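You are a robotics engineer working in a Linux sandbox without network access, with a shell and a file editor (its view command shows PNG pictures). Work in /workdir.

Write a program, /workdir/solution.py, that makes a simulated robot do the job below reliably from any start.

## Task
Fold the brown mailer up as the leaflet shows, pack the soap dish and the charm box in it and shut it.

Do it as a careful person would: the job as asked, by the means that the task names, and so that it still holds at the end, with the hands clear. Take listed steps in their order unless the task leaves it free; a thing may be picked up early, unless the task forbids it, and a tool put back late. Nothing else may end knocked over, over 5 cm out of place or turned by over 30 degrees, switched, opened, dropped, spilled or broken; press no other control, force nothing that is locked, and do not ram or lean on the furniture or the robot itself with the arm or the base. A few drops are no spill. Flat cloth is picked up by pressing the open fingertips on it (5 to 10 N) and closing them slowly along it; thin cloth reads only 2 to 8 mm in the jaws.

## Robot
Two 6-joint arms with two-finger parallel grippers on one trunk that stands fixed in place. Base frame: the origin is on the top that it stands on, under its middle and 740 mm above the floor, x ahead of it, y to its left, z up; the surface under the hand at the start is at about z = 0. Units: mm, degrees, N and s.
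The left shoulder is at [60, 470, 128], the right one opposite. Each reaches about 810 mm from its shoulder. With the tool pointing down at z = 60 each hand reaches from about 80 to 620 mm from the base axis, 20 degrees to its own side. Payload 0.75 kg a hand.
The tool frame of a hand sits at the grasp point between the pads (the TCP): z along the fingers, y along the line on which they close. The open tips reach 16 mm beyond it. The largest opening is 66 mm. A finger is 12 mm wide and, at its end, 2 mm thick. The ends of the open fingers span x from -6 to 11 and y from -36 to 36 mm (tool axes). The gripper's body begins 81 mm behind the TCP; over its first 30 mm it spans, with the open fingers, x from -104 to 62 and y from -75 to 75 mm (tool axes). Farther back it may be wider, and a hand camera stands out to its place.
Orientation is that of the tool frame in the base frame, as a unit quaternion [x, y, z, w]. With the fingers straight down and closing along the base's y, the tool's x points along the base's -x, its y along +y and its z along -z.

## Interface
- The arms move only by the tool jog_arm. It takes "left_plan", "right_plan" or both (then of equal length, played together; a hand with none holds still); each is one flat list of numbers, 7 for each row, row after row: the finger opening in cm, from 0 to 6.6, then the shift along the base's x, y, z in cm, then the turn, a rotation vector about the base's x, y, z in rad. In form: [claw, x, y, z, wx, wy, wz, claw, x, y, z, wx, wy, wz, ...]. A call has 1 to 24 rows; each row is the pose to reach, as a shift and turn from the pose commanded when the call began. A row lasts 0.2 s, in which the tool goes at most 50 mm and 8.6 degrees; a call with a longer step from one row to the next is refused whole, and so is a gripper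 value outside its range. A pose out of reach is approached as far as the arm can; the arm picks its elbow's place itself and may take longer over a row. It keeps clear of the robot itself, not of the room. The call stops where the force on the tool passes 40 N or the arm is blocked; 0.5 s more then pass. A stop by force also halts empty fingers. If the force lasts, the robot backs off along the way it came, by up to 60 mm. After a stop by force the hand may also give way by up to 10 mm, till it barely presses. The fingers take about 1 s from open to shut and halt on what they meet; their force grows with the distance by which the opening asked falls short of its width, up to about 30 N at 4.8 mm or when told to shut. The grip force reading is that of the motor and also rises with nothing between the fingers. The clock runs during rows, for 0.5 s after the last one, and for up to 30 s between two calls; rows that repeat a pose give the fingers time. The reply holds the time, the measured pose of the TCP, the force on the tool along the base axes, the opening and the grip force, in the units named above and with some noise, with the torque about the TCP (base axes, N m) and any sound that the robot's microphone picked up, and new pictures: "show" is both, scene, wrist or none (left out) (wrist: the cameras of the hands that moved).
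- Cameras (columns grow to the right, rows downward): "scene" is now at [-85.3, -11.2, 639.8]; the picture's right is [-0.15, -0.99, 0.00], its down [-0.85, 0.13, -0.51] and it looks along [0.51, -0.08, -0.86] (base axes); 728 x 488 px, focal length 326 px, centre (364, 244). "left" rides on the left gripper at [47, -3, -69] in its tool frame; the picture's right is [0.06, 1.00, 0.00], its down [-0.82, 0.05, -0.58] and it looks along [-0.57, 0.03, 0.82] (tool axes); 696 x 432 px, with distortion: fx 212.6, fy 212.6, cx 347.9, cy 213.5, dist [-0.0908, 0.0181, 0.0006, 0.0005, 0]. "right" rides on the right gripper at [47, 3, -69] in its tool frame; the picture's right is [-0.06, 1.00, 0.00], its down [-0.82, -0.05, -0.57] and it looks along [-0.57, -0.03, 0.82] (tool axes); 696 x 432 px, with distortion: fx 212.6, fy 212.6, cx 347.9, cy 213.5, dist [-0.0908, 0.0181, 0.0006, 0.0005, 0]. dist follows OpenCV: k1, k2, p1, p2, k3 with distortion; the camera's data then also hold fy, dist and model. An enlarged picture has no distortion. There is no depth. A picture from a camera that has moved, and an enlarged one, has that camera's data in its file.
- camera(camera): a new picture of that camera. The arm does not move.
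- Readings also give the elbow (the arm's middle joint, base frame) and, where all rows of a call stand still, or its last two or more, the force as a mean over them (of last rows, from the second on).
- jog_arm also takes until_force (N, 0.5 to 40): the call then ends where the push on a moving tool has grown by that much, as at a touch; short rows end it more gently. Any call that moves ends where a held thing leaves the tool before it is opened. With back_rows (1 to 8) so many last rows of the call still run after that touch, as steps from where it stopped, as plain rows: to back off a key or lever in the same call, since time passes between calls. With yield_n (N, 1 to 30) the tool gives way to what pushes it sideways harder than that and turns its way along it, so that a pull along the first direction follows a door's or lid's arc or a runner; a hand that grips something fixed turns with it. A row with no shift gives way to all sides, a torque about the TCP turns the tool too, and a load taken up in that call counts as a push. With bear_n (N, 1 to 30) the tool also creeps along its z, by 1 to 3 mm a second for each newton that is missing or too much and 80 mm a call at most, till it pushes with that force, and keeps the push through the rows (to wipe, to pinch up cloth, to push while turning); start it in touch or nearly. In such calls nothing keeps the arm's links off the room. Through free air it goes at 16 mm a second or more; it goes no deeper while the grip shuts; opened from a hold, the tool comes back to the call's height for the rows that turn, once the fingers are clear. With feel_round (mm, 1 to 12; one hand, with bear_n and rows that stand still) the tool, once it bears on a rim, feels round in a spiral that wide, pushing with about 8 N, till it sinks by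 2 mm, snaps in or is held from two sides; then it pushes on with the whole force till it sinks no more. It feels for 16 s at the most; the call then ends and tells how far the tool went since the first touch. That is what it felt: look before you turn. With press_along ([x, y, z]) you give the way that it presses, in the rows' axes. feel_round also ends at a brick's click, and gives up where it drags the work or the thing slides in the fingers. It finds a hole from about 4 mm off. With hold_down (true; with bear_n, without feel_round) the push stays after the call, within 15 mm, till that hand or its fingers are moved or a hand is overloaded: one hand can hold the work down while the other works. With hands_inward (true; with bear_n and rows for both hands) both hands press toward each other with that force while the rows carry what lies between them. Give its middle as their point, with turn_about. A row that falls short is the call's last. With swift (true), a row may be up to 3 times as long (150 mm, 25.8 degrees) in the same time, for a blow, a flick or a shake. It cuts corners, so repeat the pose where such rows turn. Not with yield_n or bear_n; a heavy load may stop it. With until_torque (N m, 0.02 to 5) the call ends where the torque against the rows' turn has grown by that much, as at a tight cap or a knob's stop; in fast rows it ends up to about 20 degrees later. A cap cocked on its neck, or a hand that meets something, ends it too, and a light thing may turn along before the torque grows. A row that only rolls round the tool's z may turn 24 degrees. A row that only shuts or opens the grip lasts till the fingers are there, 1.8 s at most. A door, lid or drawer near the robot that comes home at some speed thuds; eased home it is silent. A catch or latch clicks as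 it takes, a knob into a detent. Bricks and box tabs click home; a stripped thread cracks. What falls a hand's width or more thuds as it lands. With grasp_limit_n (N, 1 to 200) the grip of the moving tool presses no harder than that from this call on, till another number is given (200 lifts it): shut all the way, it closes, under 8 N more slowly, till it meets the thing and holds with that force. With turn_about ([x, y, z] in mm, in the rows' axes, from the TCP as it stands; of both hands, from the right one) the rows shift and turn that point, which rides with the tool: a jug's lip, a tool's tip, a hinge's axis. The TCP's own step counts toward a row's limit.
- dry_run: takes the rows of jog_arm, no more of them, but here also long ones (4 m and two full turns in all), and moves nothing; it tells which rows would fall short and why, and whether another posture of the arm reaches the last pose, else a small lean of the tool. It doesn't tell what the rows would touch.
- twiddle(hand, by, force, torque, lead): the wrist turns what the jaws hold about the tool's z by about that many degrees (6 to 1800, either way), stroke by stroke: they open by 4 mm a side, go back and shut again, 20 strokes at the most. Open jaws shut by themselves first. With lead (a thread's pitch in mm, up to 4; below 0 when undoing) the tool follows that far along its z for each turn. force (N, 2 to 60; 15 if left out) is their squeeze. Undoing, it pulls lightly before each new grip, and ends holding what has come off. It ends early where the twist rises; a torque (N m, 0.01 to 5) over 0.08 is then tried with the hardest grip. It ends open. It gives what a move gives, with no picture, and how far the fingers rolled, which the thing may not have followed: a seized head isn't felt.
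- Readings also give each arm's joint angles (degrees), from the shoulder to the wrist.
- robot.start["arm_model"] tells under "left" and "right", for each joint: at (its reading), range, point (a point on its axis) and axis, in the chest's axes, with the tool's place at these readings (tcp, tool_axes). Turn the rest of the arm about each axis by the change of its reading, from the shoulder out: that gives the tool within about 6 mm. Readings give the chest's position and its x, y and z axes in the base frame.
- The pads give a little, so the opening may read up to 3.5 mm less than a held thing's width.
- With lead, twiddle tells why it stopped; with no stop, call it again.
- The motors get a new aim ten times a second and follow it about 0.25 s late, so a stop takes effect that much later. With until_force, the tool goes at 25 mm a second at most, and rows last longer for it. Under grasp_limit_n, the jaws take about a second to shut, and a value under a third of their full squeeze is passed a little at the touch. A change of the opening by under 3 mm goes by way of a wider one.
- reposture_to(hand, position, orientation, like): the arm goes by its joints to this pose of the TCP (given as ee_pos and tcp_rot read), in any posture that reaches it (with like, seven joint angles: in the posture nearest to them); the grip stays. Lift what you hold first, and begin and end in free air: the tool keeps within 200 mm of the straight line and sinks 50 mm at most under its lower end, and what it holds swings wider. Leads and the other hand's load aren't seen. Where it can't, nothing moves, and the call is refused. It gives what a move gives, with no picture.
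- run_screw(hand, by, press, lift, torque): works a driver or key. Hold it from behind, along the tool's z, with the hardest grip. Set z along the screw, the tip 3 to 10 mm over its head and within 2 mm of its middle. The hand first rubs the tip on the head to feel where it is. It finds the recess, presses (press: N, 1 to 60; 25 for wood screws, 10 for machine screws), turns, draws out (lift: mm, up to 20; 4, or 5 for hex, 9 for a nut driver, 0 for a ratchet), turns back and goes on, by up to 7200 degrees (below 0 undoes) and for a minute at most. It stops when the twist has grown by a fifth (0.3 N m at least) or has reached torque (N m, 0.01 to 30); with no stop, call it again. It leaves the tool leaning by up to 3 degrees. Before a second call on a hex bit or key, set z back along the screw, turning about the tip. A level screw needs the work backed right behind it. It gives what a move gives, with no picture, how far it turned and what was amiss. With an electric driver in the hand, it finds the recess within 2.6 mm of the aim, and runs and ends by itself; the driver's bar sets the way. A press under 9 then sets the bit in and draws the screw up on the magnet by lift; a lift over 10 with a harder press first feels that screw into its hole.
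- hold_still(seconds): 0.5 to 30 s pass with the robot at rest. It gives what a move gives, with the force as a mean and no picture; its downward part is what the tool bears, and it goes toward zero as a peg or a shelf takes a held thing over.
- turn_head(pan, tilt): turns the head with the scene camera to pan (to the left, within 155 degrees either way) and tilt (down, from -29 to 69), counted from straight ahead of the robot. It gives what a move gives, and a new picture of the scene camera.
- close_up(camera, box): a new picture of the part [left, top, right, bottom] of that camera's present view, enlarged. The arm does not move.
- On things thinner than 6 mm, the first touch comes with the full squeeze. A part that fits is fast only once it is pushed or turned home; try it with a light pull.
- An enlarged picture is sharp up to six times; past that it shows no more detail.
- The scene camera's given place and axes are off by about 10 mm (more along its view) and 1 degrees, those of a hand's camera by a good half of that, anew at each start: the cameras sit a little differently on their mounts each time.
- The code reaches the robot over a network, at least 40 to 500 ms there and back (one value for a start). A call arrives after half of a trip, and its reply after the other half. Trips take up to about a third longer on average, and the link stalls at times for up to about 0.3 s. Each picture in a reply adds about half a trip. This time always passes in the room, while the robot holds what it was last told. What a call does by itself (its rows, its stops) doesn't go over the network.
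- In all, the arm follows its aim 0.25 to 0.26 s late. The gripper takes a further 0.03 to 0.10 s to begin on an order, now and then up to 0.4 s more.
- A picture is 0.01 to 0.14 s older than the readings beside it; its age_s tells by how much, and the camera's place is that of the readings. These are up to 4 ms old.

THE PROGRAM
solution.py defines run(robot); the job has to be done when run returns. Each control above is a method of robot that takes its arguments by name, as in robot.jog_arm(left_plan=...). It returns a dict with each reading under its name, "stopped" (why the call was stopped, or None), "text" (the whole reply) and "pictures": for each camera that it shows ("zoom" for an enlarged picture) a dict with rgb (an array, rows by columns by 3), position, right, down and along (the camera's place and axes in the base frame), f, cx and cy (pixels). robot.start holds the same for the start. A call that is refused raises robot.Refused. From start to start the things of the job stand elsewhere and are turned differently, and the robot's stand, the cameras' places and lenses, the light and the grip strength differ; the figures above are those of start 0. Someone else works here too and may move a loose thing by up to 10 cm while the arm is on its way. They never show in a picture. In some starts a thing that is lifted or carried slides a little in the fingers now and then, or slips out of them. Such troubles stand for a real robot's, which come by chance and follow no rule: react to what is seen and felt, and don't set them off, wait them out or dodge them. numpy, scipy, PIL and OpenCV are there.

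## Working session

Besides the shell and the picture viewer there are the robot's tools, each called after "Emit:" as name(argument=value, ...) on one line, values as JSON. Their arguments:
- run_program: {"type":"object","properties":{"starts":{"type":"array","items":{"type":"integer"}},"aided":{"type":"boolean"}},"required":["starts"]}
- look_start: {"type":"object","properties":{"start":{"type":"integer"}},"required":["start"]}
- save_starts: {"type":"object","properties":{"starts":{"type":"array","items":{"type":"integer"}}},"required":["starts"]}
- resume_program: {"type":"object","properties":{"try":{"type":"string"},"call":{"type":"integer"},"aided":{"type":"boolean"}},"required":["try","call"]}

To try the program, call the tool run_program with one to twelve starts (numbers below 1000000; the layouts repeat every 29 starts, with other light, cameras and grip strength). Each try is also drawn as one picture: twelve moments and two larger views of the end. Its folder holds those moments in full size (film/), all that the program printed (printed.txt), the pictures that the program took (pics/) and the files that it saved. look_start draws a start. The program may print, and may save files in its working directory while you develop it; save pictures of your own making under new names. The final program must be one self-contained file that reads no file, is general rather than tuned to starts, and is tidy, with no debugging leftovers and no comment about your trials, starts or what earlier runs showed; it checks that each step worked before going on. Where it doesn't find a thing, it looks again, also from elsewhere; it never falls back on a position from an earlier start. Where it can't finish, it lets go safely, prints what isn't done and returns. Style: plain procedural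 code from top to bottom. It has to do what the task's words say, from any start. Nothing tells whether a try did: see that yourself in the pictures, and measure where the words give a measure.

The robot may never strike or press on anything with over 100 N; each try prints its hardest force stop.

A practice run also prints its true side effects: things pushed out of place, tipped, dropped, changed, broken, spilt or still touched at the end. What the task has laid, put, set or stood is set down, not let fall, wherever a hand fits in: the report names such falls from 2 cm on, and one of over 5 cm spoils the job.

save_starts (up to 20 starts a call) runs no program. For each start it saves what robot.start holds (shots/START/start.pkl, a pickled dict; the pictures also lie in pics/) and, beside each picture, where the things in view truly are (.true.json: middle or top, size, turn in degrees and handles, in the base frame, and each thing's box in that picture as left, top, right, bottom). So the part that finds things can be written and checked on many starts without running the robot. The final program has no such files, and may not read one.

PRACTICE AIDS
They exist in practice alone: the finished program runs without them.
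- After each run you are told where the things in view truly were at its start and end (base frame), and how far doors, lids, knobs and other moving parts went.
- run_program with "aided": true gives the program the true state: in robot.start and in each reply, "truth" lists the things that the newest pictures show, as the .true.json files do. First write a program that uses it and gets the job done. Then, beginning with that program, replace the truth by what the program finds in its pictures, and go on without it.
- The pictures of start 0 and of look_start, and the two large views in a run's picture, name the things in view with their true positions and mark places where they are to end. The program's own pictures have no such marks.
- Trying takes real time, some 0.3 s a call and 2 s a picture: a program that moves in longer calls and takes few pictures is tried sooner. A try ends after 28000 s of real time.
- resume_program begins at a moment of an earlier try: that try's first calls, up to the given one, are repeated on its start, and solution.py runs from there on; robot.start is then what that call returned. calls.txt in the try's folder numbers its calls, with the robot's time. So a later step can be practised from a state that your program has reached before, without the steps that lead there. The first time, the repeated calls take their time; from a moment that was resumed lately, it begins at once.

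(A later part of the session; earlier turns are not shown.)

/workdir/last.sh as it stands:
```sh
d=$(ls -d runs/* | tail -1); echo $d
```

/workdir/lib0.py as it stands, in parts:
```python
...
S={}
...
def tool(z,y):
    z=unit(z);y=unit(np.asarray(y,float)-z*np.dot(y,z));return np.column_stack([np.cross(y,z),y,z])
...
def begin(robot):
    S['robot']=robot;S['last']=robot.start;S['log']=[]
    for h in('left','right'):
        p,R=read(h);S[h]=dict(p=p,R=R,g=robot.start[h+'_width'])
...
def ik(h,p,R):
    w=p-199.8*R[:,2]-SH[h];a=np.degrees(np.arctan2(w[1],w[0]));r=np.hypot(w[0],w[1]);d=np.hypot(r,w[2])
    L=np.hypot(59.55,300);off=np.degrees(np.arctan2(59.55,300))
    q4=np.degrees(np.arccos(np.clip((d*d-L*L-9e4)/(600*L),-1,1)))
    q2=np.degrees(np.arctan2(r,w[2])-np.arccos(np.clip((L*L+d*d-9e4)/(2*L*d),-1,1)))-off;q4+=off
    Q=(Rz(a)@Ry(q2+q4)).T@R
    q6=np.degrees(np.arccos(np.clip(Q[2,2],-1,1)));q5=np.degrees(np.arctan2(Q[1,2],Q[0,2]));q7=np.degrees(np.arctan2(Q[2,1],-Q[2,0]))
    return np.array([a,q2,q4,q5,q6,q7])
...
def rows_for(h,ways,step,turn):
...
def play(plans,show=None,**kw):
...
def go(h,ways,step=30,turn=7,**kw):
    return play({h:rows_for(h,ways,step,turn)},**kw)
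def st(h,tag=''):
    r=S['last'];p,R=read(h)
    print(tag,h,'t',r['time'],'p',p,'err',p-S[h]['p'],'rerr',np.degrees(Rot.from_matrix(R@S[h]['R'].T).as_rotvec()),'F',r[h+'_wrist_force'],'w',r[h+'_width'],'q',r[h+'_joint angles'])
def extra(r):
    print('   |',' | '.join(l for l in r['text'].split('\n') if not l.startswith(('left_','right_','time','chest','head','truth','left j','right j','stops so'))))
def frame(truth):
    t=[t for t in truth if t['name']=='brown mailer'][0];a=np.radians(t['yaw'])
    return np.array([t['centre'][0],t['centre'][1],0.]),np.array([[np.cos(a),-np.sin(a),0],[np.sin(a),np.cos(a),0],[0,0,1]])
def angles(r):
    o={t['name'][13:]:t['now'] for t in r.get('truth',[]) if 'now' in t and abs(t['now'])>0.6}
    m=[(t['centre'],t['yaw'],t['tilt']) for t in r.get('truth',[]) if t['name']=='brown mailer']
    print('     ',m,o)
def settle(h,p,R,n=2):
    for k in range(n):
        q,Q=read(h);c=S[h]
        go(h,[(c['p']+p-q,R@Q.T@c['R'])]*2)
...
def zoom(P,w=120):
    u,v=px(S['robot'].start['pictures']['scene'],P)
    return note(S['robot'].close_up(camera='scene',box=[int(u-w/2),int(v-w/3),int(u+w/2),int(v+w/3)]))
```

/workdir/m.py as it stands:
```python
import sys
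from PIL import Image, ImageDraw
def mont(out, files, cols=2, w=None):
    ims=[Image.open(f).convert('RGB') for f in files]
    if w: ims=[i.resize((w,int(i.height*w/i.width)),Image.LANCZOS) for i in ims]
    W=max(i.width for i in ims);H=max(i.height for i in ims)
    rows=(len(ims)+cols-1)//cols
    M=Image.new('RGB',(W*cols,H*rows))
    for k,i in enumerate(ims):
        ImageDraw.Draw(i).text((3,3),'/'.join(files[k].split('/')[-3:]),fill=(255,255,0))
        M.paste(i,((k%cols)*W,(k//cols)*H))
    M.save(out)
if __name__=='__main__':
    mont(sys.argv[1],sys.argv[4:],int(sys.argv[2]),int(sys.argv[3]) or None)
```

Emit:
run_program(starts=[2], aided=true)

```text
start 2: the program ran to its end; ended at 32 s after 21 calls; force stops 0; side effects: mailer is still touched; picture: runs/006_start2/film.png
truly, at the start (base frame, mm): brown mailer middle [176.0, -4.0, 2.0], turned 75.0 degrees; soap dish middle [63.0, 269.0, 9.0], turned -146.0 degrees; brown mailer inside top [173.0, -3.0, 3.0], turned 75.0 degrees; charm box middle [185.0, -298.0, 9.0], turned 166.0 degrees; brown mailer right front ear middle [287.0, 80.0, 2.0], turned to -0.0 degrees (shut 90.0, open 0.0); brown mailer right inner wall middle [224.0, 173.0, 2.0], turned to 0.0 degrees (shut 90.0, open 0.0); brown mailer left front ear middle [230.0, -132.0, 2.0], turned to -0.0 degrees (shut 90.0, open 0.0); brown mailer right wall top middle [216.0, 141.0, 2.0], turned to 0.0 degrees (shut 90.0, open 0.0); brown mailer right outer wall middle [207.0, 110.0, 2.0], turned to -0.0 degrees (shut 90.0, open 0.0); brown mailer front wall middle [259.0, -27.0, 2.0], turned to 0.0 degrees (shut 90.0, open 0.0); brown mailer left outer wall middle [146.0, -118.0, 2.0], turned to -0.0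 degrees (shut 90.0, open 0.0); brown mailer left wall top middle [137.0, -150.0, 2.0], turned to 0.0 degrees (shut 90.0, open 0.0); brown mailer left inner wall middle [129.0, -181.0, 2.0], turned to 0.0 degrees (shut 90.0, open 0.0); brown mailer right back ear middle [123.0, 124.0, 2.0], turned to 0.0 degrees (shut 90.0, open 0.0); brown mailer back wall middle [93.0, 18.0, 2.0], turned to -0.0 degrees (shut 90.0, open 0.0); brown mailer left back ear middle [66.0, -88.0, 2.0], turned to 0.0 degrees (shut 90.0, open 0.0)
truly, at the end (base frame, mm): brown mailer middle [176.0, -5.0, 2.0], turned 75.0 degrees; soap dish middle [63.0, 269.0, 9.0], turned -146.0 degrees; brown mailer inside top [172.0, -4.0, 3.0], turned 75.0 degrees; charm box middle [185.0, -298.0, 9.0], turned 166.0 degrees; brown mailer right inner wall middle [223.0, 172.0, 3.0], turned to 1.1 degrees (shut 90.0, open 0.0); brown mailer right wall top middle [214.0, 141.0, 2.0], turned to 1.1 degrees (shut 90.0, open 0.0); brown mailer left outer wall middle [146.0, -119.0, 2.0], turned to 0.0 degrees (shut 90.0, open 0.0); brown mailer front wall middle [259.0, -27.0, 2.0], turned to 0.1 degrees (shut 90.0, open 0.0); brown mailer right outer wall middle [206.0, 109.0, 2.0], turned to 0.1 degrees (shut 90.0, open 0.0); brown mailer back wall middle [93.0, 17.0, 2.0], turned to 0.0 degrees (shut 90.0, open 0.0); brown mailer left front ear middle [230.0, -133.0, 2.0], turned to 0.0 degrees (shut 90.0, open 0.0); brown mailer left wall top middle [137.0, -151.0, 2.0], turned to -0.0 degrees (shut 90.0, open 0.0); brown mailer left back ear middle [66.0, -90.0, 2.0], turned to 0.0 degrees (shut 90.0, open 0.0); brown mailer right front ear middle [286.0, 79.0, 2.0], turned to -0.0 degrees (shut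 90.0, open 0.0); brown mailer right back ear middle [122.0, 123.0, 2.0], turned to 0.0 degrees (shut 90.0, open 0.0); brown mailer left inner wall middle [129.0, -182.0, 2.0], turned to -0.0 degrees (shut 90.0, open 0.0)
truly, parts that move: brown mailer right front ear turns from 90 (shut) to 0 (open) degrees: -0 at the start, -0 to -0 on the way, -0 at the end; brown mailer right inner wall turns from 90 (shut) to 0 (open) degrees: 0 at the start, 0 to 1.1 on the way, 1.1 at the end; brown mailer left front ear turns from 90 (shut) to 0 (open) degrees: -0 at the start, -0 to -0 on the way, 0 at the end; brown mailer right wall top turns from 90 (shut) to 0 (open) degrees: 0 at the start, 0 to 1.1 on the way, 1.1 at the end; brown mailer right outer wall turns from 90 (shut) to 0 (open) degrees: -0 at the start, -0 to 1 on the way, 0.1 at the end; brown mailer front wall turns from 90 (shut) to 0 (open) degrees: 0 at the start, 0 to 0.1 on the way, 0.1 at the end; brown mailer left outer wall turns from 90 (shut) to 0 (open) degrees: -0 at the start, -0 to -0 on the way, 0 at the end; brown mailer left wall top turns from 90 (shut) to 0 (open) degrees: 0 at the start, 0 to 0 on the way, -0 at the end
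0.] rerr [0. 0. 0.] F [-0.2, 0.3, 2.4] w 0.0 q [76.4, 15.9, 0.0, 114.2, -0.9, 28.0, 92.4]
 left t 10.3 p [234.8 218.4  34.6] err [-3.3 -2.2  7.6] rerr [-0.7 -0.4  0. ] F [0.1, -0.5, 1.0] w 0.0 q [42.8, -2.0, 0.0, 136.4, 31.6, 39.1, 3.7]
STOPPED stopped in row 7 (left hand): the force on the tool changed by as much as was asked; the c
 left t 12.6 p [235.4 218.7  15.7] err [0. 0. 0.] rerr [0. 0. 0.] F [-1.1, -0.6, 1.4] w 0.0 q [42.6, 1.4, 0.0, 137.4, 34.7, 35.7, -0.1]
      [([176.0, -4.0, 2.0], 75.0, 0)] {}
 right t 14.0 p [165.8 -38.6  21.7] err [0.3 0.8 4. ] rerr [ 0.2 -0.   0. ] F [-0.5, -1.1, 1.6] w 0.0 q [76.4, 15.9, 0.0, 114.2, -0.9, 27.8, 92.4]
 left t 15.3 p [235.4 218.7  15.7] err [0.8 2.9 0. ] rerr [0.1 0.  0.3] F [-1.0, 4.6, 5.6] w 0.0 q [42.7, 1.4, 0.0, 137.4, 34.4, 35.7, 0.4]
 left t 16.6 p [235.2 218.2  15.7] err [1.4 5.3 0. ] rerr [0.3 0.1 0.5] F [0.1, 3.8, 2.3] w 0.0 q [42.9, 1.4, 0.0, 137.2, 33.9, 35.6, 1.3]
 left t 17.8 p [235.1 215.7  15.7] err [2.  5.7 0. ] rerr [ 0.2 -0.1  0.5] F [-2.6, 9.7, 9.4] w 0.0 q [43.4, 1.6, 0.0, 137.0, 33.9, 35.5, 1.8]
 left t 19.1 p [235.3 213.6  16. ] err [3.  6.5 0.3] rerr [ 0.2 -0.   0.6] F [-1.0, 7.6, 8.4] w 0.0 q [43.7, 1.8, 0.0, 136.7, 33.9, 35.4, 2.3]
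 left t 20.4 p [232.6 207.2  15.9] err [1.1 3.  0.2] rerr [ 0.4 -0.1 -0.1] F [-1.4, 1.1, 0.9] w 0.0 q [45.0, 2.3, 0.0, 136.0, 33.5, 35.3, 3.2]
 left t 21.6 p [232.8 206.2  15.9] err [2.1 4.9 0.2] rerr [0.4 0.1 0.2] F [-2.2, 7.4, 7.1] w 0.0 q [45.1, 2.4, 0.0, 135.8, 33.5, 35.4, 3.6]
 left t 22.9 p [233.2 205.   16. ] err [3.2 6.6 0.3] rerr [0.5 0.2 0.7] F [-0.8, 9.4, 8.4] w 0.0 q [45.3, 2.5, 0.0, 135.6, 33.3, 35.2, 4.5]
 left t 25.2 p [232.7 204.6  16.1] err [ 3.5  9.1 -5.6] rerr [1.2 0.3 0.7] F [2.2, 6.3, 0.0] w 0.0 q [45.7, 2.7, 0.0, 135.2, 32.0, 35.7, 6.2]
      [([176.0, -3.0, 2.0], 75.0, 0)] {}
 left t 27.1 p [231.3 204.6  18.1] err [ 2.9 12.  -9.6] rerr [1.7 0.7 0.6] F [2.3, 6.7, -2.3] w 0.0 q [45.9, 2.4, 0.0, 134.8, 30.9, 36.7, 7.6]
      [([176.0, -4.0, 2.0], 75.0, 0)] {'right outer wall': 1.0}
 left t 28.9 p [229.5 198.5  25. ] err [ 1.9  8.8 -8.7] rerr [1.5 0.5 0.6] F [1.4, -0.3, -1.5] w 0.0 q [47.0, 1.8, 0.0, 133.9, 30.1, 37.5, 9.7]
      [([176.0, -5.0, 2.0], 75.0, 0)] {'right inner wall': 1.1, 'right wall top': 1.1}
 left t 30.8 p [226.5 190.6  32.6] err [-0.4  3.8 -7.1] rerr [0.9 0.6 0.1] F [1.0, 0.6, -1.1] w 0.0 q [48.3, 1.1, 0.0, 132.8, 29.7, 38.6, 11.1]
      [([176.0, -5.0, 2.0], 75.0, 0)] {'right inner wall': 1.1, 'right wall top': 1.1}
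```

```bash
cd /workdir; d=$(./last.sh); cut -c1-250 $d/printed.txt|head -18;  python3 m.py v/a.png 2 0 $d/pics/*_zoom.png $(ls $d/pics/*_left.png | tail -1) $(ls $d/pics/*_scene.png | tail -1)
```

```text
[ 76.3  10.2 110.3  -0.8  37.7  91.9] [-42.6  -7.5 132.7 -26.5  47.5 -10.7]
 left t 2.7 p [233.2 219.   79.4] err [-2.6 -0.1  4.5] rerr [-0.1  0.1  0.4] F [1.3, -1.8, 0.8] w 0.0 q [42.8, -8.5, 0.0, 132.8, 26.4, 48.2, 11.7]
 right t 2.7 p [168.1 -39.9  79.5] err [ 1.4 -1.2  4.6] rerr [-0.1 -0.9 -0.3] F [1.0, 0.2, 0.8] w 0.0 q [76.5, 9.5, 0.0, 110.3, -2.3, 38.2, 93.2]
 right t 5.5 p [165.8 -39.3  33.2] err [ 0.1 -1.7  2.9] rerr [-0.1 -1.4  0. ] F [0.9, 1.8, 0.0] w 0.0 q [76.5, 14.5, 0.0, 113.6, -1.1, 30.1, 92.2]
STOPPED stopped in row 6 (right hand): the force on the tool changed by as much as was asked; the 
 right t 7.5 p [165.5 -39.4  21.7] err [0. 0. 0.] rerr [0. 0. 0.] F [-0.2, 0.3, 2.4] w 0.0 q [76.4, 15.9, 0.0, 114.2, -0.9, 28.0, 92.4]
 left t 10.3 p [234.8 218.4  34.6] err [-3.3 -2.2  7.6] rerr [-0.7 -0.4  0. ] F [0.1, -0.5, 1.0] w 0.0 q [42.8, -2.0, 0.0, 136.4, 31.6, 39.1, 3.7]
STOPPED stopped in row 7 (left hand): the force on the tool changed by as much as was asked; the c
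 left t 12.6 p [235.4 218.7  15.7] err [0. 0. 0.] rerr [0. 0. 0.] F [-1.1, -0.6, 1.4] w 0.0 q [42.6, 1.4, 0.0, 137.4, 34.7, 35.7, -0.1]
      [([176.0, -4.0, 2.0], 75.0, 0)] {}
 right t 14.0 p [165.8 -38.6  21.7] err [0.3 0.8 4. ] rerr [ 0.2 -0.   0. ] F [-0.5, -1.1, 1.6] w 0.0 q [76.4, 15.9, 0.0, 114.2, -0.9, 27.8, 92.4]
 left t 15.3 p [235.4 218.7  15.7] err [0.8 2.9 0. ] rerr [0.1 0.  0.3] F [-1.0, 4.6, 5.6] w 0.0 q [42.7, 1.4, 0.0, 137.4, 34.4, 35.7, 0.4]
 left t 16.6 p [235.2 218.2  15.7] err [1.4 5.3 0. ] rerr [0.3 0.1 0.5] F [0.1, 3.8, 2.3] w 0.0 q [42.9, 1.4, 0.0, 137.2, 33.9, 35.6, 1.3]
 left t 17.8 p [235.1 215.7  15.7] err [2.  5.7 0. ] rerr [ 0.2 -0.1  0.5] F [-2.6, 9.7, 9.4] w 0.0 q [43.4, 1.6, 0.0, 137.0, 33.9, 35.5, 1.8]
 left t 19.1 p [235.3 213.6  16. ] err [3.  6.5 0.3] rerr [ 0.2 -0.   0.6] F [-1.0, 7.6, 8.4] w 0.0 q [43.7, 1.8, 0.0, 136.7, 33.9, 35.4, 2.3]
 left t 20.4 p [232.6 207.2  15.9] err [1.1 3.  0.2] rerr [ 0.4 -0.1 -0.1] F [-1.4, 1.1, 0.9] w 0.0 q [45.0, 2.3, 0.0, 136.0, 33.5, 35.3, 3.2]
 left t 21.6 p [232.8 206.2  15.9] err [2.1 4.9 0.2] rerr [0.4 0.1 0.2] F [-2.2, 7.4, 7.1] w 0.0 q [45.1, 2.4, 0.0, 135.8, 33.5, 35.4, 3.6]
 left t 22.9 p [233.2 205.   16. ] err [3.2 6.6 0.3] rerr [0.5 0.2 0.7] F [-0.8, 9.4, 8.4] w 0.0 q [45.3, 2.5, 0.0, 135.6, 33.3, 35.2, 4.5]
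```

View /workdir/v/a.png

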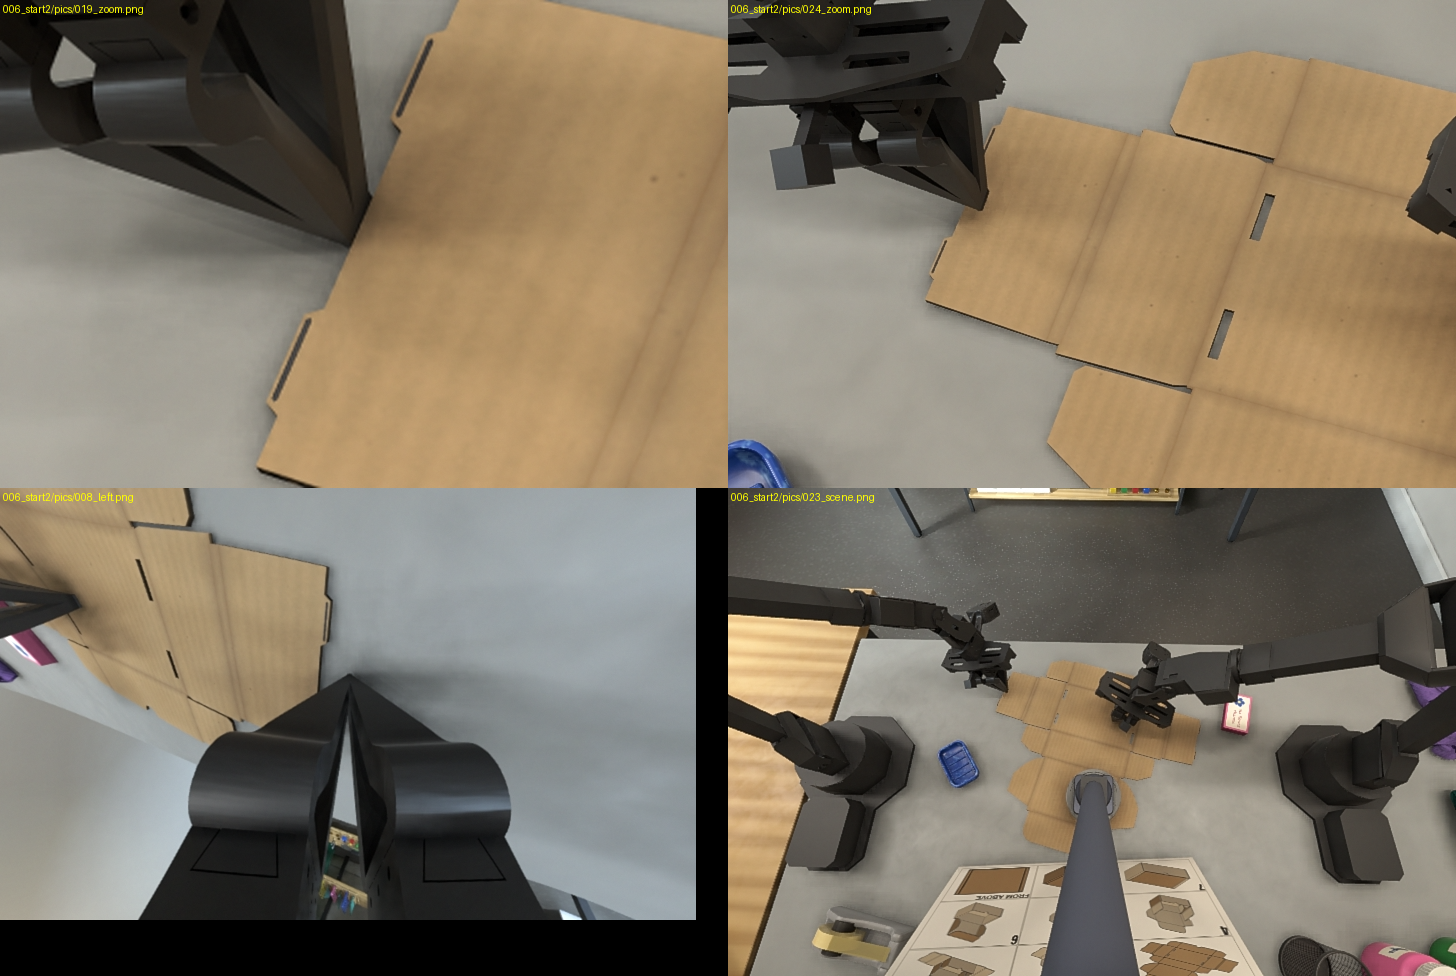

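```bash
cd /workdir; cat > e.py <<'E'
def run(robot):
    begin(robot)
    c0,M=frame(robot.start['truth'])
    W=lambda x,y,z:c0+M@[x,y,z]
    def at(tip,R,dy=0): return (tip-16*R[:,2]-dy*R[:,1],R)
    Rr=M@tool([.3,0,-1],[1,0,0]);Rl=M@tool([-.7,0,-1],[1,0,0])
    print(ik('left',*at(W(225,0,0),Rl,34)))
    play({'right':rows_for('right',[(*at(W(-30,0,60),Rr),0)],30,7),'left':rows_for('left',[(*at(W(225,0,60),Rl,34),66)],30,7)})
    go('right',[at(W(-30,0,15),Rr)])
    go('right',[(S['right']['p']-[0,0,40],None)],step=4,until_force=4);st('right')
    go('right',[(S['right']['p']-[0,0,9],None)]);st('right')
    settle('left',*at(W(222,0,15),Rl,34),1);st('left')
    r=go('left',[(S['left']['p']-[0,0,40],None)],step=4,until_force=3);st('left')
    for k in range(8):
        r=go('left',[(S['left']['p']+M@[-3,0,0],None)],step=2,show='scene' if k>4 else None);st('left');angles(r)
    zoom(W(211,0,0),60);st('right')
    for k in range(6):
        r=go('left',[(S['left']['p']+M@[-3,0,4],None)],step=2,show='scene');st('left');angles(r)
    zoom(W(150,0,0),150)
E
cat lib0.py e.py > solution.py
```

```text
(no output)
```

Emit:
run_program(starts=[2], aided=true)

```text
start 2: the program crashed; ended at 22 s after 15 calls; force stops 0; side effects: mailer is still touched; mailer right inner is still touched; picture: runs/007_start2/film.png
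truly, at the start (base frame, mm): brown mailer middle [176.0, -4.0, 2.0], turned 75.0 degrees; soap dish middle [63.0, 269.0, 9.0], turned -146.0 degrees; brown mailer inside top [173.0, -3.0, 3.0], turned 75.0 degrees; charm box middle [185.0, -298.0, 9.0], turned 166.0 degrees; brown mailer right front ear middle [287.0, 80.0, 2.0], turned to -0.0 degrees (shut 90.0, open 0.0); brown mailer right inner wall middle [224.0, 173.0, 2.0], turned to 0.0 degrees (shut 90.0, open 0.0); brown mailer left front ear middle [230.0, -132.0, 2.0], turned to -0.0 degrees (shut 90.0, open 0.0); brown mailer right wall top middle [216.0, 141.0, 2.0], turned to 0.0 degrees (shut 90.0, open 0.0); brown mailer right outer wall middle [207.0, 110.0, 2.0], turned to -0.0 degrees (shut 90.0, open 0.0); brown mailer front wall middle [259.0, -27.0, 2.0], turned to 0.0 degrees (shut 90.0, open 0.0); brown mailer left outer wall middle [146.0, -118.0, 2.0], turned to -0.0 degrees (shut 90.0, open 0.0); brown mailer left wall top middle [137.0, -150.0, 2.0], turned to 0.0 degrees (shut 90.0, open 0.0); brown mailer left inner wall middle [129.0, -181.0, 2.0], turned to 0.0 degrees (shut 90.0, open 0.0); brown mailer right back ear middle [123.0, 124.0, 2.0], turned to 0.0 degrees (shut 90.0, open 0.0); brown mailer back wall middle [93.0, 18.0, 2.0], turned to -0.0 degrees (shut 90.0, open 0.0); brown mailer left back ear middle [66.0, -88.0, 2.0], turned to 0.0 degrees (shut 90.0, open 0.0)
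truly, at the end (base frame, mm): brown mailer middle [175.0, -10.0, 2.0], turned 74.0 degrees; soap dish middle [63.0, 269.0, 9.0], turned -146.0 degrees; brown mailer inside top [171.0, -9.0, 3.0], turned 74.0 degrees; charm box middle [185.0, -298.0, 9.0], turned 166.0 degrees; brown mailer right inner wall middle [224.0, 166.0, 1.0], turned to -0.0 degrees (shut 90.0, open 0.0); brown mailer right wall top middle [216.0, 135.0, 1.0], turned to 0.0 degrees (shut 90.0, open 0.0); brown mailer right outer wall middle [207.0, 103.0, 2.0], turned to -0.0 degrees (shut 90.0, open 0.0); brown mailer front wall middle [257.0, -33.0, 2.0], turned to 0.0 degrees (shut 90.0, open 0.0); brown mailer left outer wall middle [143.0, -124.0, 2.0], turned to 0.0 degrees (shut 90.0, open 0.0); brown mailer back wall middle [92.0, 13.0, 2.0], turned to -0.0 degrees (shut 90.0, open 0.0); brown mailer left front ear middle [227.0, -139.0, 2.0], turned to 0.0 degrees (shut 90.0, open 0.0); brown mailer right front ear middle [286.0, 73.0, 2.0], turned to -0.0 degrees (shut 90.0, open 0.0); brown mailer left wall top middle [134.0, -155.0, 2.0], turned to -0.0 degrees (shut 90.0, open 0.0); brown mailer left back ear middle [64.0, -93.0, 2.0], turned to 0.0 degrees (shut 90.0, open 0.0); brown mailer right back ear middle [123.0, 118.0, 2.0], turned to 0.0 degrees (shut 90.0, open 0.0); brown mailer left inner wall middle [126.0, -187.0, 2.0], turned to -0.0 degrees (shut 90.0, open 0.0)
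truly, parts that move: brown mailer right front ear turns from 90 (shut) to 0 (open) degrees: -0 at the start, -0 to -0 on the way, -0 at the end; brown mailer right inner wall turns from 90 (shut) to 0 (open) degrees: 0 at the start, 0 to 0 on the way, -0 at the end; brown mailer left front ear turns from 90 (shut) to 0 (open) degrees: -0 at the start, -0 to -0 on the way, 0 at the end; brown mailer right wall top turns from 90 (shut) to 0 (open) degrees: 0 at the start, 0 to 0 on the way, 0 at the end; brown mailer right outer wall turns from 90 (shut) to 0 (open) degrees: -0 at the start, -0 to -0 on the way, -0 at the end; brown mailer front wall turns from 90 (shut) to 0 (open) degrees: 0 at the start, 0 to 0 on the way, 0 at the end; brown mailer left outer wall turns from 90 (shut) to 0 (open) degrees: -0 at the start, -0 to -0 on the way, 0 at the end; brown mailer left wall top turns from 90 (shut) to 0 (open) degrees: 0 at the start, 0 to 0 on the way, -0 at the end
 err [0.9 1.9 5.2] rerr [-0.5 -0.2  0.8] F [0.2, 0.3, 1.9] w 66.2 q [39.8, -1.8, 0.0, 137.8, 53.5, 40.1, -15.8]
STOPPED stopped in row 7 (left hand): the force on the tool changed by as much as was asked; the c
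 left t 11.0 p [232.5 192.2  33.5] err [0. 0. 0.] rerr [0. 0. 0.] F [-1.0, 0.1, 0.5] w 65.6 q [39.7, 1.4, 0.0, 138.7, 57.8, 37.9, -21.4]
 left t 12.2 p [232.6 192.   33.6] err [0.9 2.7 0.1] rerr [0.  0.  0.1] F [-1.5, 3.5, 5.1] w 65.9 q [39.7, 1.3, 0.0, 138.7, 57.7, 37.9, -21.3]
      [([177.0, -2.0, 2.0], 75.0, 0)] {}
 left t 13.6 p [232.9 191.7  33.6] err [2.  5.3 0.1] rerr [0.2 0.2 0.6] F [-2.4, 9.7, 10.2] w 65.9 q [39.8, 1.3, 0.0, 138.7, 57.7, 37.7, -20.7]
      [([177.0, -2.0, 2.0], 75.0, 0)] {}
 left t 14.8 p [233.  188.9  33.8] err [2.8 5.4 0.3] rerr [ 0.1 -0.1  0.6] F [-0.8, 5.5, 7.9] w 65.9 q [40.3, 1.5, 0.0, 138.4, 57.8, 37.2, -20.4]
      [([177.0, -2.0, 2.0], 75.0, 0)] {}
 left t 16.1 p [232.3 185.3  33.8] err [2.9 4.7 0.3] rerr [ 0.1 -0.2  0.5] F [-0.4, 8.1, 7.3] w 65.9 q [41.1, 1.7, 0.0, 138.1, 57.9, 36.8, -19.9]
      [([177.0, -2.0, 2.0], 75.0, 0)] {}
 left t 17.4 p [231.8 181.7  33.8] err [3.2 4.  0.3] rerr [ 0.1 -0.3  0.7] F [-1.0, 7.9, 7.6] w 65.9 q [41.8, 2.0, 0.0, 137.7, 58.0, 36.4, -19.3]
      [([177.0, -2.0, 2.0], 75.0, 0)] {}
 left t 18.7 p [231.9 178.5  33.9] err [4.1 3.7 0.4] rerr [ 0.1 -0.4  0.6] F [0.4, 5.9, 3.9] w 65.9 q [42.3, 2.2, 0.0, 137.4, 58.1, 36.0, -19.1]
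      [([177.0, -4.0, 2.0], 75.0, 0)] {}
 left t 20.2 p [231.  176.1  33.8] err [3.9 4.2 0.3] rerr [ 0.2 -0.4  0.5] F [0.3, 4.3, 1.5] w 65.9 q [42.8, 2.5, 0.0, 137.0, 57.8, 36.0, -18.4]
      [([176.0, -7.0, 2.0], 75.0, 0)] {}
 left t 21.6 p [231.5 173.3  33.8] err [5.2 4.3 0.3] rerr [ 0.2 -0.5  0.5] F [0.2, 5.0, 5.2] w 65.9 q [43.2, 2.8, 0.0, 136.6, 57.9, 35.8, -18.1]
      [([175.0, -9.0, 2.0], 74.0, 0)] {}
Traceback (most recent call last):
  File "solution.py", line 104, in run
    zoom(W(211,0,0),60);st('right')
                        ~~^^^^^^^^^
  File "solution.py", line 68, in st
    r=S['last'];p,R=read(h)
                    ~~~~^^^
  File "solution.py", line 10, in read
    r=S['last'];return np.array(r[h+'_ee_pos'],float),Rot.from_quat(r[h+'_tcp_rot']).as_matrix()
                                ~^^^^^^^^^^^^^
KeyError: 'right_ee_pos'
```

```bash
cd /workdir; d=$(./last.sh); cut -c1-130 $d/printed.txt|head -22;  python3 m.py v/a.png 2 0 $d/pics/*_zoom.png
```

```text
[-39.5   1.2 139.  -56.8  38.6  20.9]
STOPPED stopped in row 6 (right hand): the force on the tool changed by as much as was asked; the 
 right t 6.1 p [167.8 -40.   21.7] err [0. 0. 0.] rerr [0. 0. 0.] F [1.5, 1.8, 3.4] w 0.0 q [76.5, 17.6, 0.0, 110.1, -2.1, 35.3, 9
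 right t 7.2 p [168.7 -38.2  21.7] err [0.9 1.8 9. ] rerr [ 0.8 -0.3 -0.5] F [1.2, 0.4, 3.4] w 0.0 q [76.5, 17.6, 0.0, 110.3, -2.7
 left t 8.7 p [232.2 192.2  50.9] err [0.9 1.9 5.2] rerr [-0.5 -0.2  0.8] F [0.2, 0.3, 1.9] w 66.2 q [39.8, -1.8, 0.0, 137.8, 53.5
STOPPED stopped in row 7 (left hand): the force on the tool changed by as much as was asked; the c
 left t 11.0 p [232.5 192.2  33.5] err [0. 0. 0.] rerr [0. 0. 0.] F [-1.0, 0.1, 0.5] w 65.6 q [39.7, 1.4, 0.0, 138.7, 57.8, 37.9, 
 left t 12.2 p [232.6 192.   33.6] err [0.9 2.7 0.1] rerr [0.  0.  0.1] F [-1.5, 3.5, 5.1] w 65.9 q [39.7, 1.3, 0.0, 138.7, 57.7, 
      [([177.0, -2.0, 2.0], 75.0, 0)] {}
 left t 13.6 p [232.9 191.7  33.6] err [2.  5.3 0.1] rerr [0.2 0.2 0.6] F [-2.4, 9.7, 10.2] w 65.9 q [39.8, 1.3, 0.0, 138.7, 57.7,
      [([177.0, -2.0, 2.0], 75.0, 0)] {}
 left t 14.8 p [233.  188.9  33.8] err [2.8 5.4 0.3] rerr [ 0.1 -0.1  0.6] F [-0.8, 5.5, 7.9] w 65.9 q [40.3, 1.5, 0.0, 138.4, 57.
      [([177.0, -2.0, 2.0], 75.0, 0)] {}
 left t 16.1 p [232.3 185.3  33.8] err [2.9 4.7 0.3] rerr [ 0.1 -0.2  0.5] F [-0.4, 8.1, 7.3] w 65.9 q [41.1, 1.7, 0.0, 138.1, 57.
      [([177.0, -2.0, 2.0], 75.0, 0)] {}
 left t 17.4 p [231.8 181.7  33.8] err [3.2 4.  0.3] rerr [ 0.1 -0.3  0.7] F [-1.0, 7.9, 7.6] w 65.9 q [41.8, 2.0, 0.0, 137.7, 58.
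      [([177.0, -2.0, 2.0], 75.0, 0)] {}
 left t 18.7 p [231.9 178.5  33.9] err [4.1 3.7 0.4] rerr [ 0.1 -0.4  0.6] F [0.4, 5.9, 3.9] w 65.9 q [42.3, 2.2, 0.0, 137.4, 58.1
      [([177.0, -4.0, 2.0], 75.0, 0)] {}
 left t 20.2 p [231.  176.1  33.8] err [3.9 4.2 0.3] rerr [ 0.2 -0.4  0.5] F [0.3, 4.3, 1.5] w 65.9 q [42.8, 2.5, 0.0, 137.0, 57.8
      [([176.0, -7.0, 2.0], 75.0, 0)] {}
 left t 21.6 p [231.5 173.3  33.8] err [5.2 4.3 0.3] rerr [ 0.2 -0.5  0.5] F [0.2, 5.0, 5.2] w 65.9 q [43.2, 2.8, 0.0, 136.6, 57.9
```

View /workdir/v/a.png

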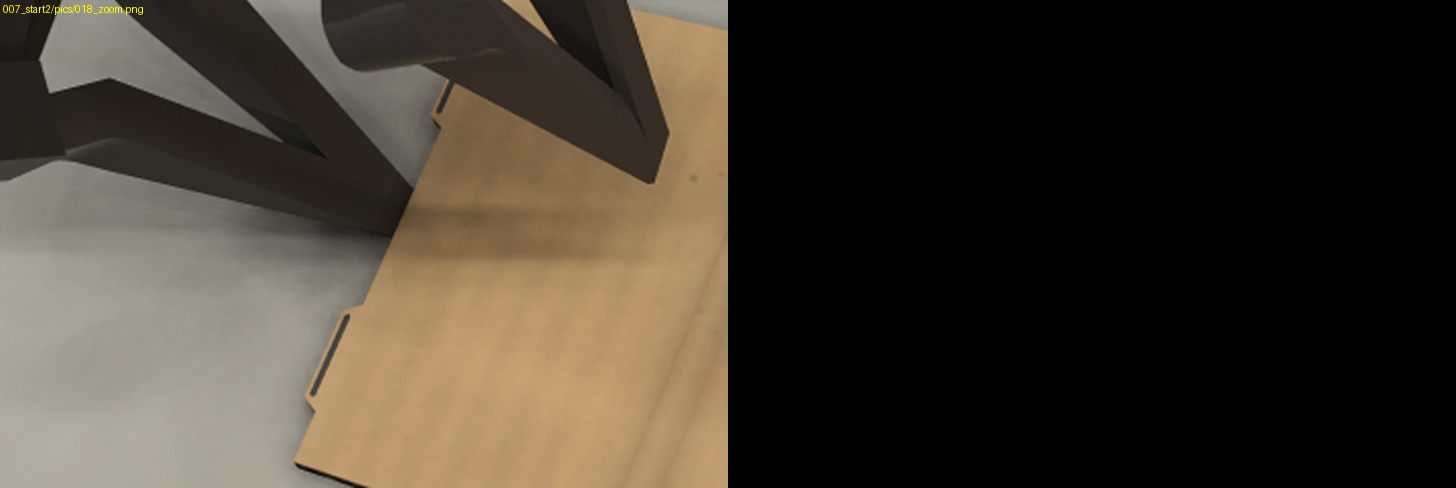

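```bash
cd /workdir; sed -i "s/    return note(S\['robot'\].close_up(\(.*\)))$/    return S['robot'].close_up(\1)/" lib0.py; sed -i "s/'F',r\[h+'_wrist_force'\],'w',r\[h+'_width'\],'q',r\[h+'_joint angles'\])/'F',r[h+'_wrist_force'],'w',r[h+'_width'])/" lib0.py; cat > e.py <<'E'
def run(robot):
    begin(robot)
    c0,M=frame(robot.start['truth'])
    W=lambda x,y,z:c0+M@[x,y,z]
    def at(tip,R,dy=0): return (tip-16*R[:,2]-dy*R[:,1],R)
    Rr=M@tool([.3,0,-1],[1,0,0]);Rl=M@tool([-.7,0,-1],[1,0,0])
    play({'right':rows_for('right',[(*at(W(-30,0,60),Rr),0)],30,7),'left':rows_for('left',[(*at(W(225,0,60),Rl,34),66)],30,7)})
    go('right',[at(W(-30,0,15),Rr)])
    go('right',[at(W(-30,0,-8),Rr)],step=5);st('right')
    go('right',[at(W(-30,0,-14),Rr)],step=5);st('right')
    go('right',[at(W(-30,0,-20),Rr)],step=5);st('right')
    settle('left',*at(W(222,0,15),Rl,34),1);st('left')
    r=go('left',[(S['left']['p']-[0,0,40],None)],step=4,until_force=3);st('left')
    for k in range(4):
        r=go('left',[(S['left']['p']+M@[-6,0,0],None)],step=2,show='scene' if k>1 else None);st('left');angles(r)
    zoom(W(211,0,0),60);st('right')
    for k in range(8):
        r=go('left',[(S['left']['p']+M@[-2,0,4],None)],step=2,show='scene');st('left');angles(r)
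    zoom(W(150,0,0),150)
E
cat lib0.py e.py > solution.py
```

```text
(no output)
```

Emit:
run_program(starts=[2], aided=true)

```text
start 2: the program ran to its end; ended at 34 s after 21 calls; force stops 0; side effects: mailer is still touched; picture: runs/008_start2/film.png
truly, at the start (base frame, mm): brown mailer middle [176.0, -4.0, 2.0], turned 75.0 degrees; soap dish middle [63.0, 269.0, 9.0], turned -146.0 degrees; brown mailer inside top [173.0, -3.0, 3.0], turned 75.0 degrees; charm box middle [185.0, -298.0, 9.0], turned 166.0 degrees; brown mailer right front ear middle [287.0, 80.0, 2.0], turned to -0.0 degrees (shut 90.0, open 0.0); brown mailer right inner wall middle [224.0, 173.0, 2.0], turned to 0.0 degrees (shut 90.0, open 0.0); brown mailer left front ear middle [230.0, -132.0, 2.0], turned to -0.0 degrees (shut 90.0, open 0.0); brown mailer right wall top middle [216.0, 141.0, 2.0], turned to 0.0 degrees (shut 90.0, open 0.0); brown mailer right outer wall middle [207.0, 110.0, 2.0], turned to -0.0 degrees (shut 90.0, open 0.0); brown mailer front wall middle [259.0, -27.0, 2.0], turned to 0.0 degrees (shut 90.0, open 0.0); brown mailer left outer wall middle [146.0, -118.0, 2.0], turned to -0.0 degrees (shut 90.0, open 0.0); brown mailer left wall top middle [137.0, -150.0, 2.0], turned to 0.0 degrees (shut 90.0, open 0.0); brown mailer left inner wall middle [129.0, -181.0, 2.0], turned to 0.0 degrees (shut 90.0, open 0.0); brown mailer right back ear middle [123.0, 124.0, 2.0], turned to 0.0 degrees (shut 90.0, open 0.0); brown mailer back wall middle [93.0, 18.0, 2.0], turned to -0.0 degrees (shut 90.0, open 0.0); brown mailer left back ear middle [66.0, -88.0, 2.0], turned to 0.0 degrees (shut 90.0, open 0.0)
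truly, at the end (base frame, mm): brown mailer middle [174.0, -13.0, 2.0], turned 74.0 degrees; soap dish middle [63.0, 269.0, 9.0], turned -146.0 degrees; brown mailer inside top [170.0, -12.0, 3.0], turned 74.0 degrees; charm box middle [185.0, -298.0, 9.0], turned 166.0 degrees; brown mailer right inner wall middle [225.0, 163.0, 2.0], turned to 0.1 degrees (shut 90.0, open 0.0); brown mailer right wall top middle [216.0, 132.0, 2.0], turned to 0.0 degrees (shut 90.0, open 0.0); brown mailer front wall middle [256.0, -37.0, 2.0], turned to 0.1 degrees (shut 90.0, open 0.0); brown mailer right outer wall middle [207.0, 100.0, 2.0], turned to -0.0 degrees (shut 90.0, open 0.0); brown mailer back wall middle [91.0, 11.0, 2.0], turned to -0.0 degrees (shut 90.0, open 0.0); brown mailer left outer wall middle [141.0, -126.0, 2.0], turned to 0.0 degrees (shut 90.0, open 0.0); brown mailer left front ear middle [224.0, -142.0, 2.0], turned to 0.1 degrees (shut 90.0, open 0.0); brown mailer right front ear middle [286.0, 69.0, 2.0], turned to -0.0 degrees (shut 90.0, open 0.0); brown mailer right back ear middle [123.0, 116.0, 2.0], turned to 0.0 degrees (shut 90.0, open 0.0); brown mailer left back ear middle [62.0, -95.0, 2.0], turned to 0.1 degrees (shut 90.0, open 0.0); brown mailer left wall top middle [132.0, -158.0, 2.0], turned to -0.0 degrees (shut 90.0, open 0.0); brown mailer left inner wall middle [123.0, -189.0, 2.0], turned to -0.0 degrees (shut 90.0, open 0.0)
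truly, parts that move: brown mailer right front ear turns from 90 (shut) to 0 (open) degrees: -0 at the start, -0 to -0 on the way, -0 at the end; brown mailer right inner wall turns from 90 (shut) to 0 (open) degrees: 0 at the start, 0 to 0.2 on the way, 0.1 at the end; brown mailer left front ear turns from 90 (shut) to 0 (open) degrees: -0 at the start, -0 to 0.1 on the way, 0.1 at the end; brown mailer right wall top turns from 90 (shut) to 0 (open) degrees: 0 at the start, 0 to 0.2 on the way, 0 at the end; brown mailer right outer wall turns from 90 (shut) to 0 (open) degrees: -0 at the start, -0 to 0.3 on the way, -0 at the end; brown mailer front wall turns from 90 (shut) to 0 (open) degrees: 0 at the start, 0 to 0.1 on the way, 0.1 at the end; brown mailer left outer wall turns from 90 (shut) to 0 (open) degrees: -0 at the start, -0 to 0.1 on the way, 0 at the end; brown mailer left wall top turns from 90 (shut) to 0 (open) degrees: 0 at the start, 0 to 0 on the way, -0 at the end
 right t 5.9 p [168.6 -36.6  21.4] err [ 1.6  0.8 14.1] rerr [ 1.  -1.2 -0.1] F [-0.6, -4.3, 16.4] w 0.0
 right t 7.2 p [169.2 -34.4  21.5] err [ 2.2  3.  20.2] rerr [ 1.8 -1.4 -0.3] F [-1.3, -7.1, 19.4] w 0.0
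 right t 8.6 p [170.  -31.2  21.1] err [ 3.   6.2 25.8] rerr [ 2.6 -1.6 -0.4] F [-1.8, -8.4, 23.7] w 0.0
 left t 10.2 p [232.  193.3  52.8] err [1.1 2.8 6.9] rerr [-0.7 -0.1  0.8] F [0.6, -0.2, 0.8] w 66.2
STOPPED stopped in row 7 (left hand): the force on the tool changed by as much as was asked; the c
 left t 12.5 p [232.3 192.8  33.7] err [0. 0. 0.] rerr [0. 0. 0.] F [-1.1, -0.9, 0.7] w 65.9
 left t 14.0 p [232.6 192.4  33.8] err [1.9 5.4 0.1] rerr [0.  0.2 0.5] F [-2.4, 8.4, 9.9] w 65.9
      [([179.0, 5.0, 2.0], 75.0, 0)] {}
 left t 15.4 p [232.8 185.9  33.9] err [3.6 4.7 0.2] rerr [-0.1 -0.4  0.5] F [-0.3, 5.1, 4.4] w 65.9
      [([179.0, 2.0, 2.0], 75.0, 0)] {}
 left t 17.0 p [230.4 178.9  34. ] err [2.8 3.5 0.3] rerr [ 0.1 -0.2  0.4] F [0.4, 4.8, 2.3] w 65.9
      [([176.0, -5.0, 2.0], 74.0, 0)] {}
 left t 18.6 p [229.8 172.7  34.1] err [3.7 3.1 0.4] rerr [ 0.1 -0.4  0.4] F [0.8, 4.8, 4.7] w 65.9
      [([175.0, -10.0, 2.0], 74.0, 0)] {}
 right t 18.6 p [170.4 -30.8  21.7] err [ 3.4  6.6 26.4] rerr [ 2.8 -1.8 -0.4] F [-0.6, -1.3, 3.4] w 0.0
 left t 21.0 p [226.9 170.9  34. ] err [ 1.3  3.2 -3.7] rerr [0.4 0.2 0.3] F [0.0, 2.7, -0.7] w 65.9
      [([174.0, -13.0, 2.0], 74.0, 0)] {}
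 left t 22.7 p [225.6 169.2  37. ] err [ 0.5  3.4 -4.7] rerr [0.8 0.6 0.2] F [0.5, 0.4, -1.9] w 65.9
      [([174.0, -13.0, 2.0], 74.0, 0)] {}
 left t 24.4 p [225.4 166.7  40. ] err [ 0.9  2.9 -5.7] rerr [0.8 0.6 0.2] F [0.2, 0.8, -0.5] w 65.9
      [([174.0, -13.0, 2.0], 74.0, 0)] {}
 left t 26.1 p [223.7 164.8  44.3] err [-0.3  2.9 -5.4] rerr [0.7 0.4 0.1] F [-0.1, 0.5, -1.3] w 65.9
      [([174.0, -13.0, 2.0], 74.0, 0)] {}
 left t 27.8 p [223.1 162.9  47.5] err [-0.4  2.9 -6.2] rerr [0.7 0.4 0.1] F [-0.2, -0.1, -1.6] w 65.9
      [([174.0, -13.0, 2.0], 74.0, 0)] {}
 left t 29.5 p [222.8 161.8  51.1] err [-0.2  3.8 -6.6] rerr [0.8 0.6 0.2] F [0.8, -0.6, -2.5] w 65.9
      [([174.0, -13.0, 2.0], 74.0, 0)] {}
 left t 31.1 p [222.1 158.8  55.2] err [-0.4  2.7 -6.5] rerr [0.6 0.4 0.1] F [0.8, -0.5, -1.3] w 65.9
      [([174.0, -13.0, 2.0], 74.0, 0)] {}
 left t 32.8 p [222.2 157.4  59.3] err [ 0.3  3.2 -6.4] rerr [0.6 0.5 0.2] F [0.8, -0.7, -1.6] w 65.9
      [([174.0, -13.0, 2.0], 74.0, 0)] {}
```

```bash
cd /workdir; d=$(./last.sh); cut -c1-130 $d/printed.txt|head -12;  python3 m.py v/a.png 2 0 $d/pics/*_zoom.png
```

```text
 right t 5.9 p [168.6 -36.6  21.4] err [ 1.6  0.8 14.1] rerr [ 1.  -1.2 -0.1] F [-0.6, -4.3, 16.4] w 0.0
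 right t 7.2 p [169.2 -34.4  21.5] err [ 2.2  3.  20.2] rerr [ 1.8 -1.4 -0.3] F [-1.3, -7.1, 19.4] w 0.0
 right t 8.6 p [170.  -31.2  21.1] err [ 3.   6.2 25.8] rerr [ 2.6 -1.6 -0.4] F [-1.8, -8.4, 23.7] w 0.0
 left t 10.2 p [232.  193.3  52.8] err [1.1 2.8 6.9] rerr [-0.7 -0.1  0.8] F [0.6, -0.2, 0.8] w 66.2
STOPPED stopped in row 7 (left hand): the force on the tool changed by as much as was asked; the c
 left t 12.5 p [232.3 192.8  33.7] err [0. 0. 0.] rerr [0. 0. 0.] F [-1.1, -0.9, 0.7] w 65.9
 left t 14.0 p [232.6 192.4  33.8] err [1.9 5.4 0.1] rerr [0.  0.2 0.5] F [-2.4, 8.4, 9.9] w 65.9
      [([179.0, 5.0, 2.0], 75.0, 0)] {}
 left t 15.4 p [232.8 185.9  33.9] err [3.6 4.7 0.2] rerr [-0.1 -0.4  0.5] F [-0.3, 5.1, 4.4] w 65.9
      [([179.0, 2.0, 2.0], 75.0, 0)] {}
 left t 17.0 p [230.4 178.9  34. ] err [2.8 3.5 0.3] rerr [ 0.1 -0.2  0.4] F [0.4, 4.8, 2.3] w 65.9
      [([176.0, -5.0, 2.0], 74.0, 0)] {}
```

View /workdir/v/a.png

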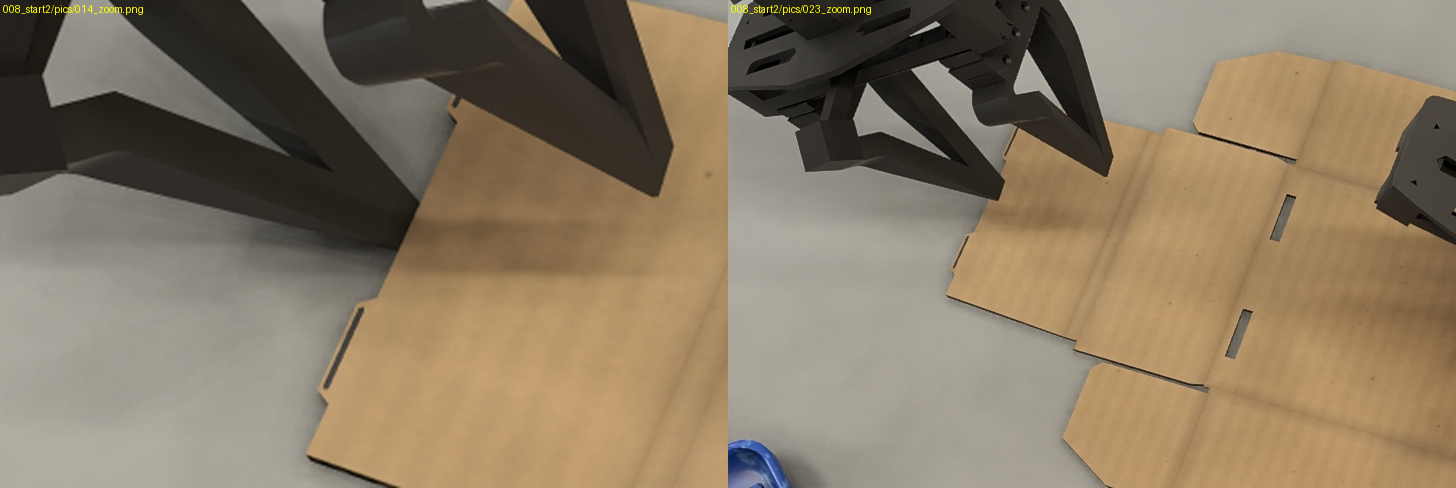

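```bash
cd /workdir; cat > e.py <<'E'
def run(robot):
    begin(robot)
    c0,M=frame(robot.start['truth'])
    W=lambda x,y,z:c0+M@[x,y,z]
    def at(tip,R,dy=0): return (tip-16*R[:,2]-dy*R[:,1],R)
    Rr=M@tool([.1,0,-1],[1,0,0]);Rl=M@tool([-.7,0,-1],[1,0,0])
    play({'right':rows_for('right',[(*at(W(-30,0,60),Rr),0)],30,7),'left':rows_for('left',[(*at(W(225,0,60),Rl,34),66)],30,7)})
    go('right',[at(W(-30,0,15),Rr)])
    go('right',[at(W(-30,0,0),Rr)],step=5);st('right')
    r=go('right',[(None,None)]*8,bear_n=12,hold_down=True,press_along=[0,0,-1],show='scene');st('right');extra(r);angles(r)
    settle('left',*at(W(222,0,15),Rl,34),1);st('left');st('right')
    r=go('left',[(S['left']['p']-[0,0,40],None)],step=4,until_force=3);st('left');st('right')
    for k in range(3):
        r=go('left',[(S['left']['p']+M@[-7,0,0],None)],step=2,show='scene' if k>1 else None);st('left');st('right');angles(r)
    zoom(W(211,0,0),60)
    for k in range(6):
        r=go('left',[(S['left']['p']+M@[-2,0,5],None)],step=2,show='scene');st('left');angles(r)
    zoom(W(150,0,0),150);st('right')
E
cat lib0.py e.py > solution.py
```

```text
(no output)
```

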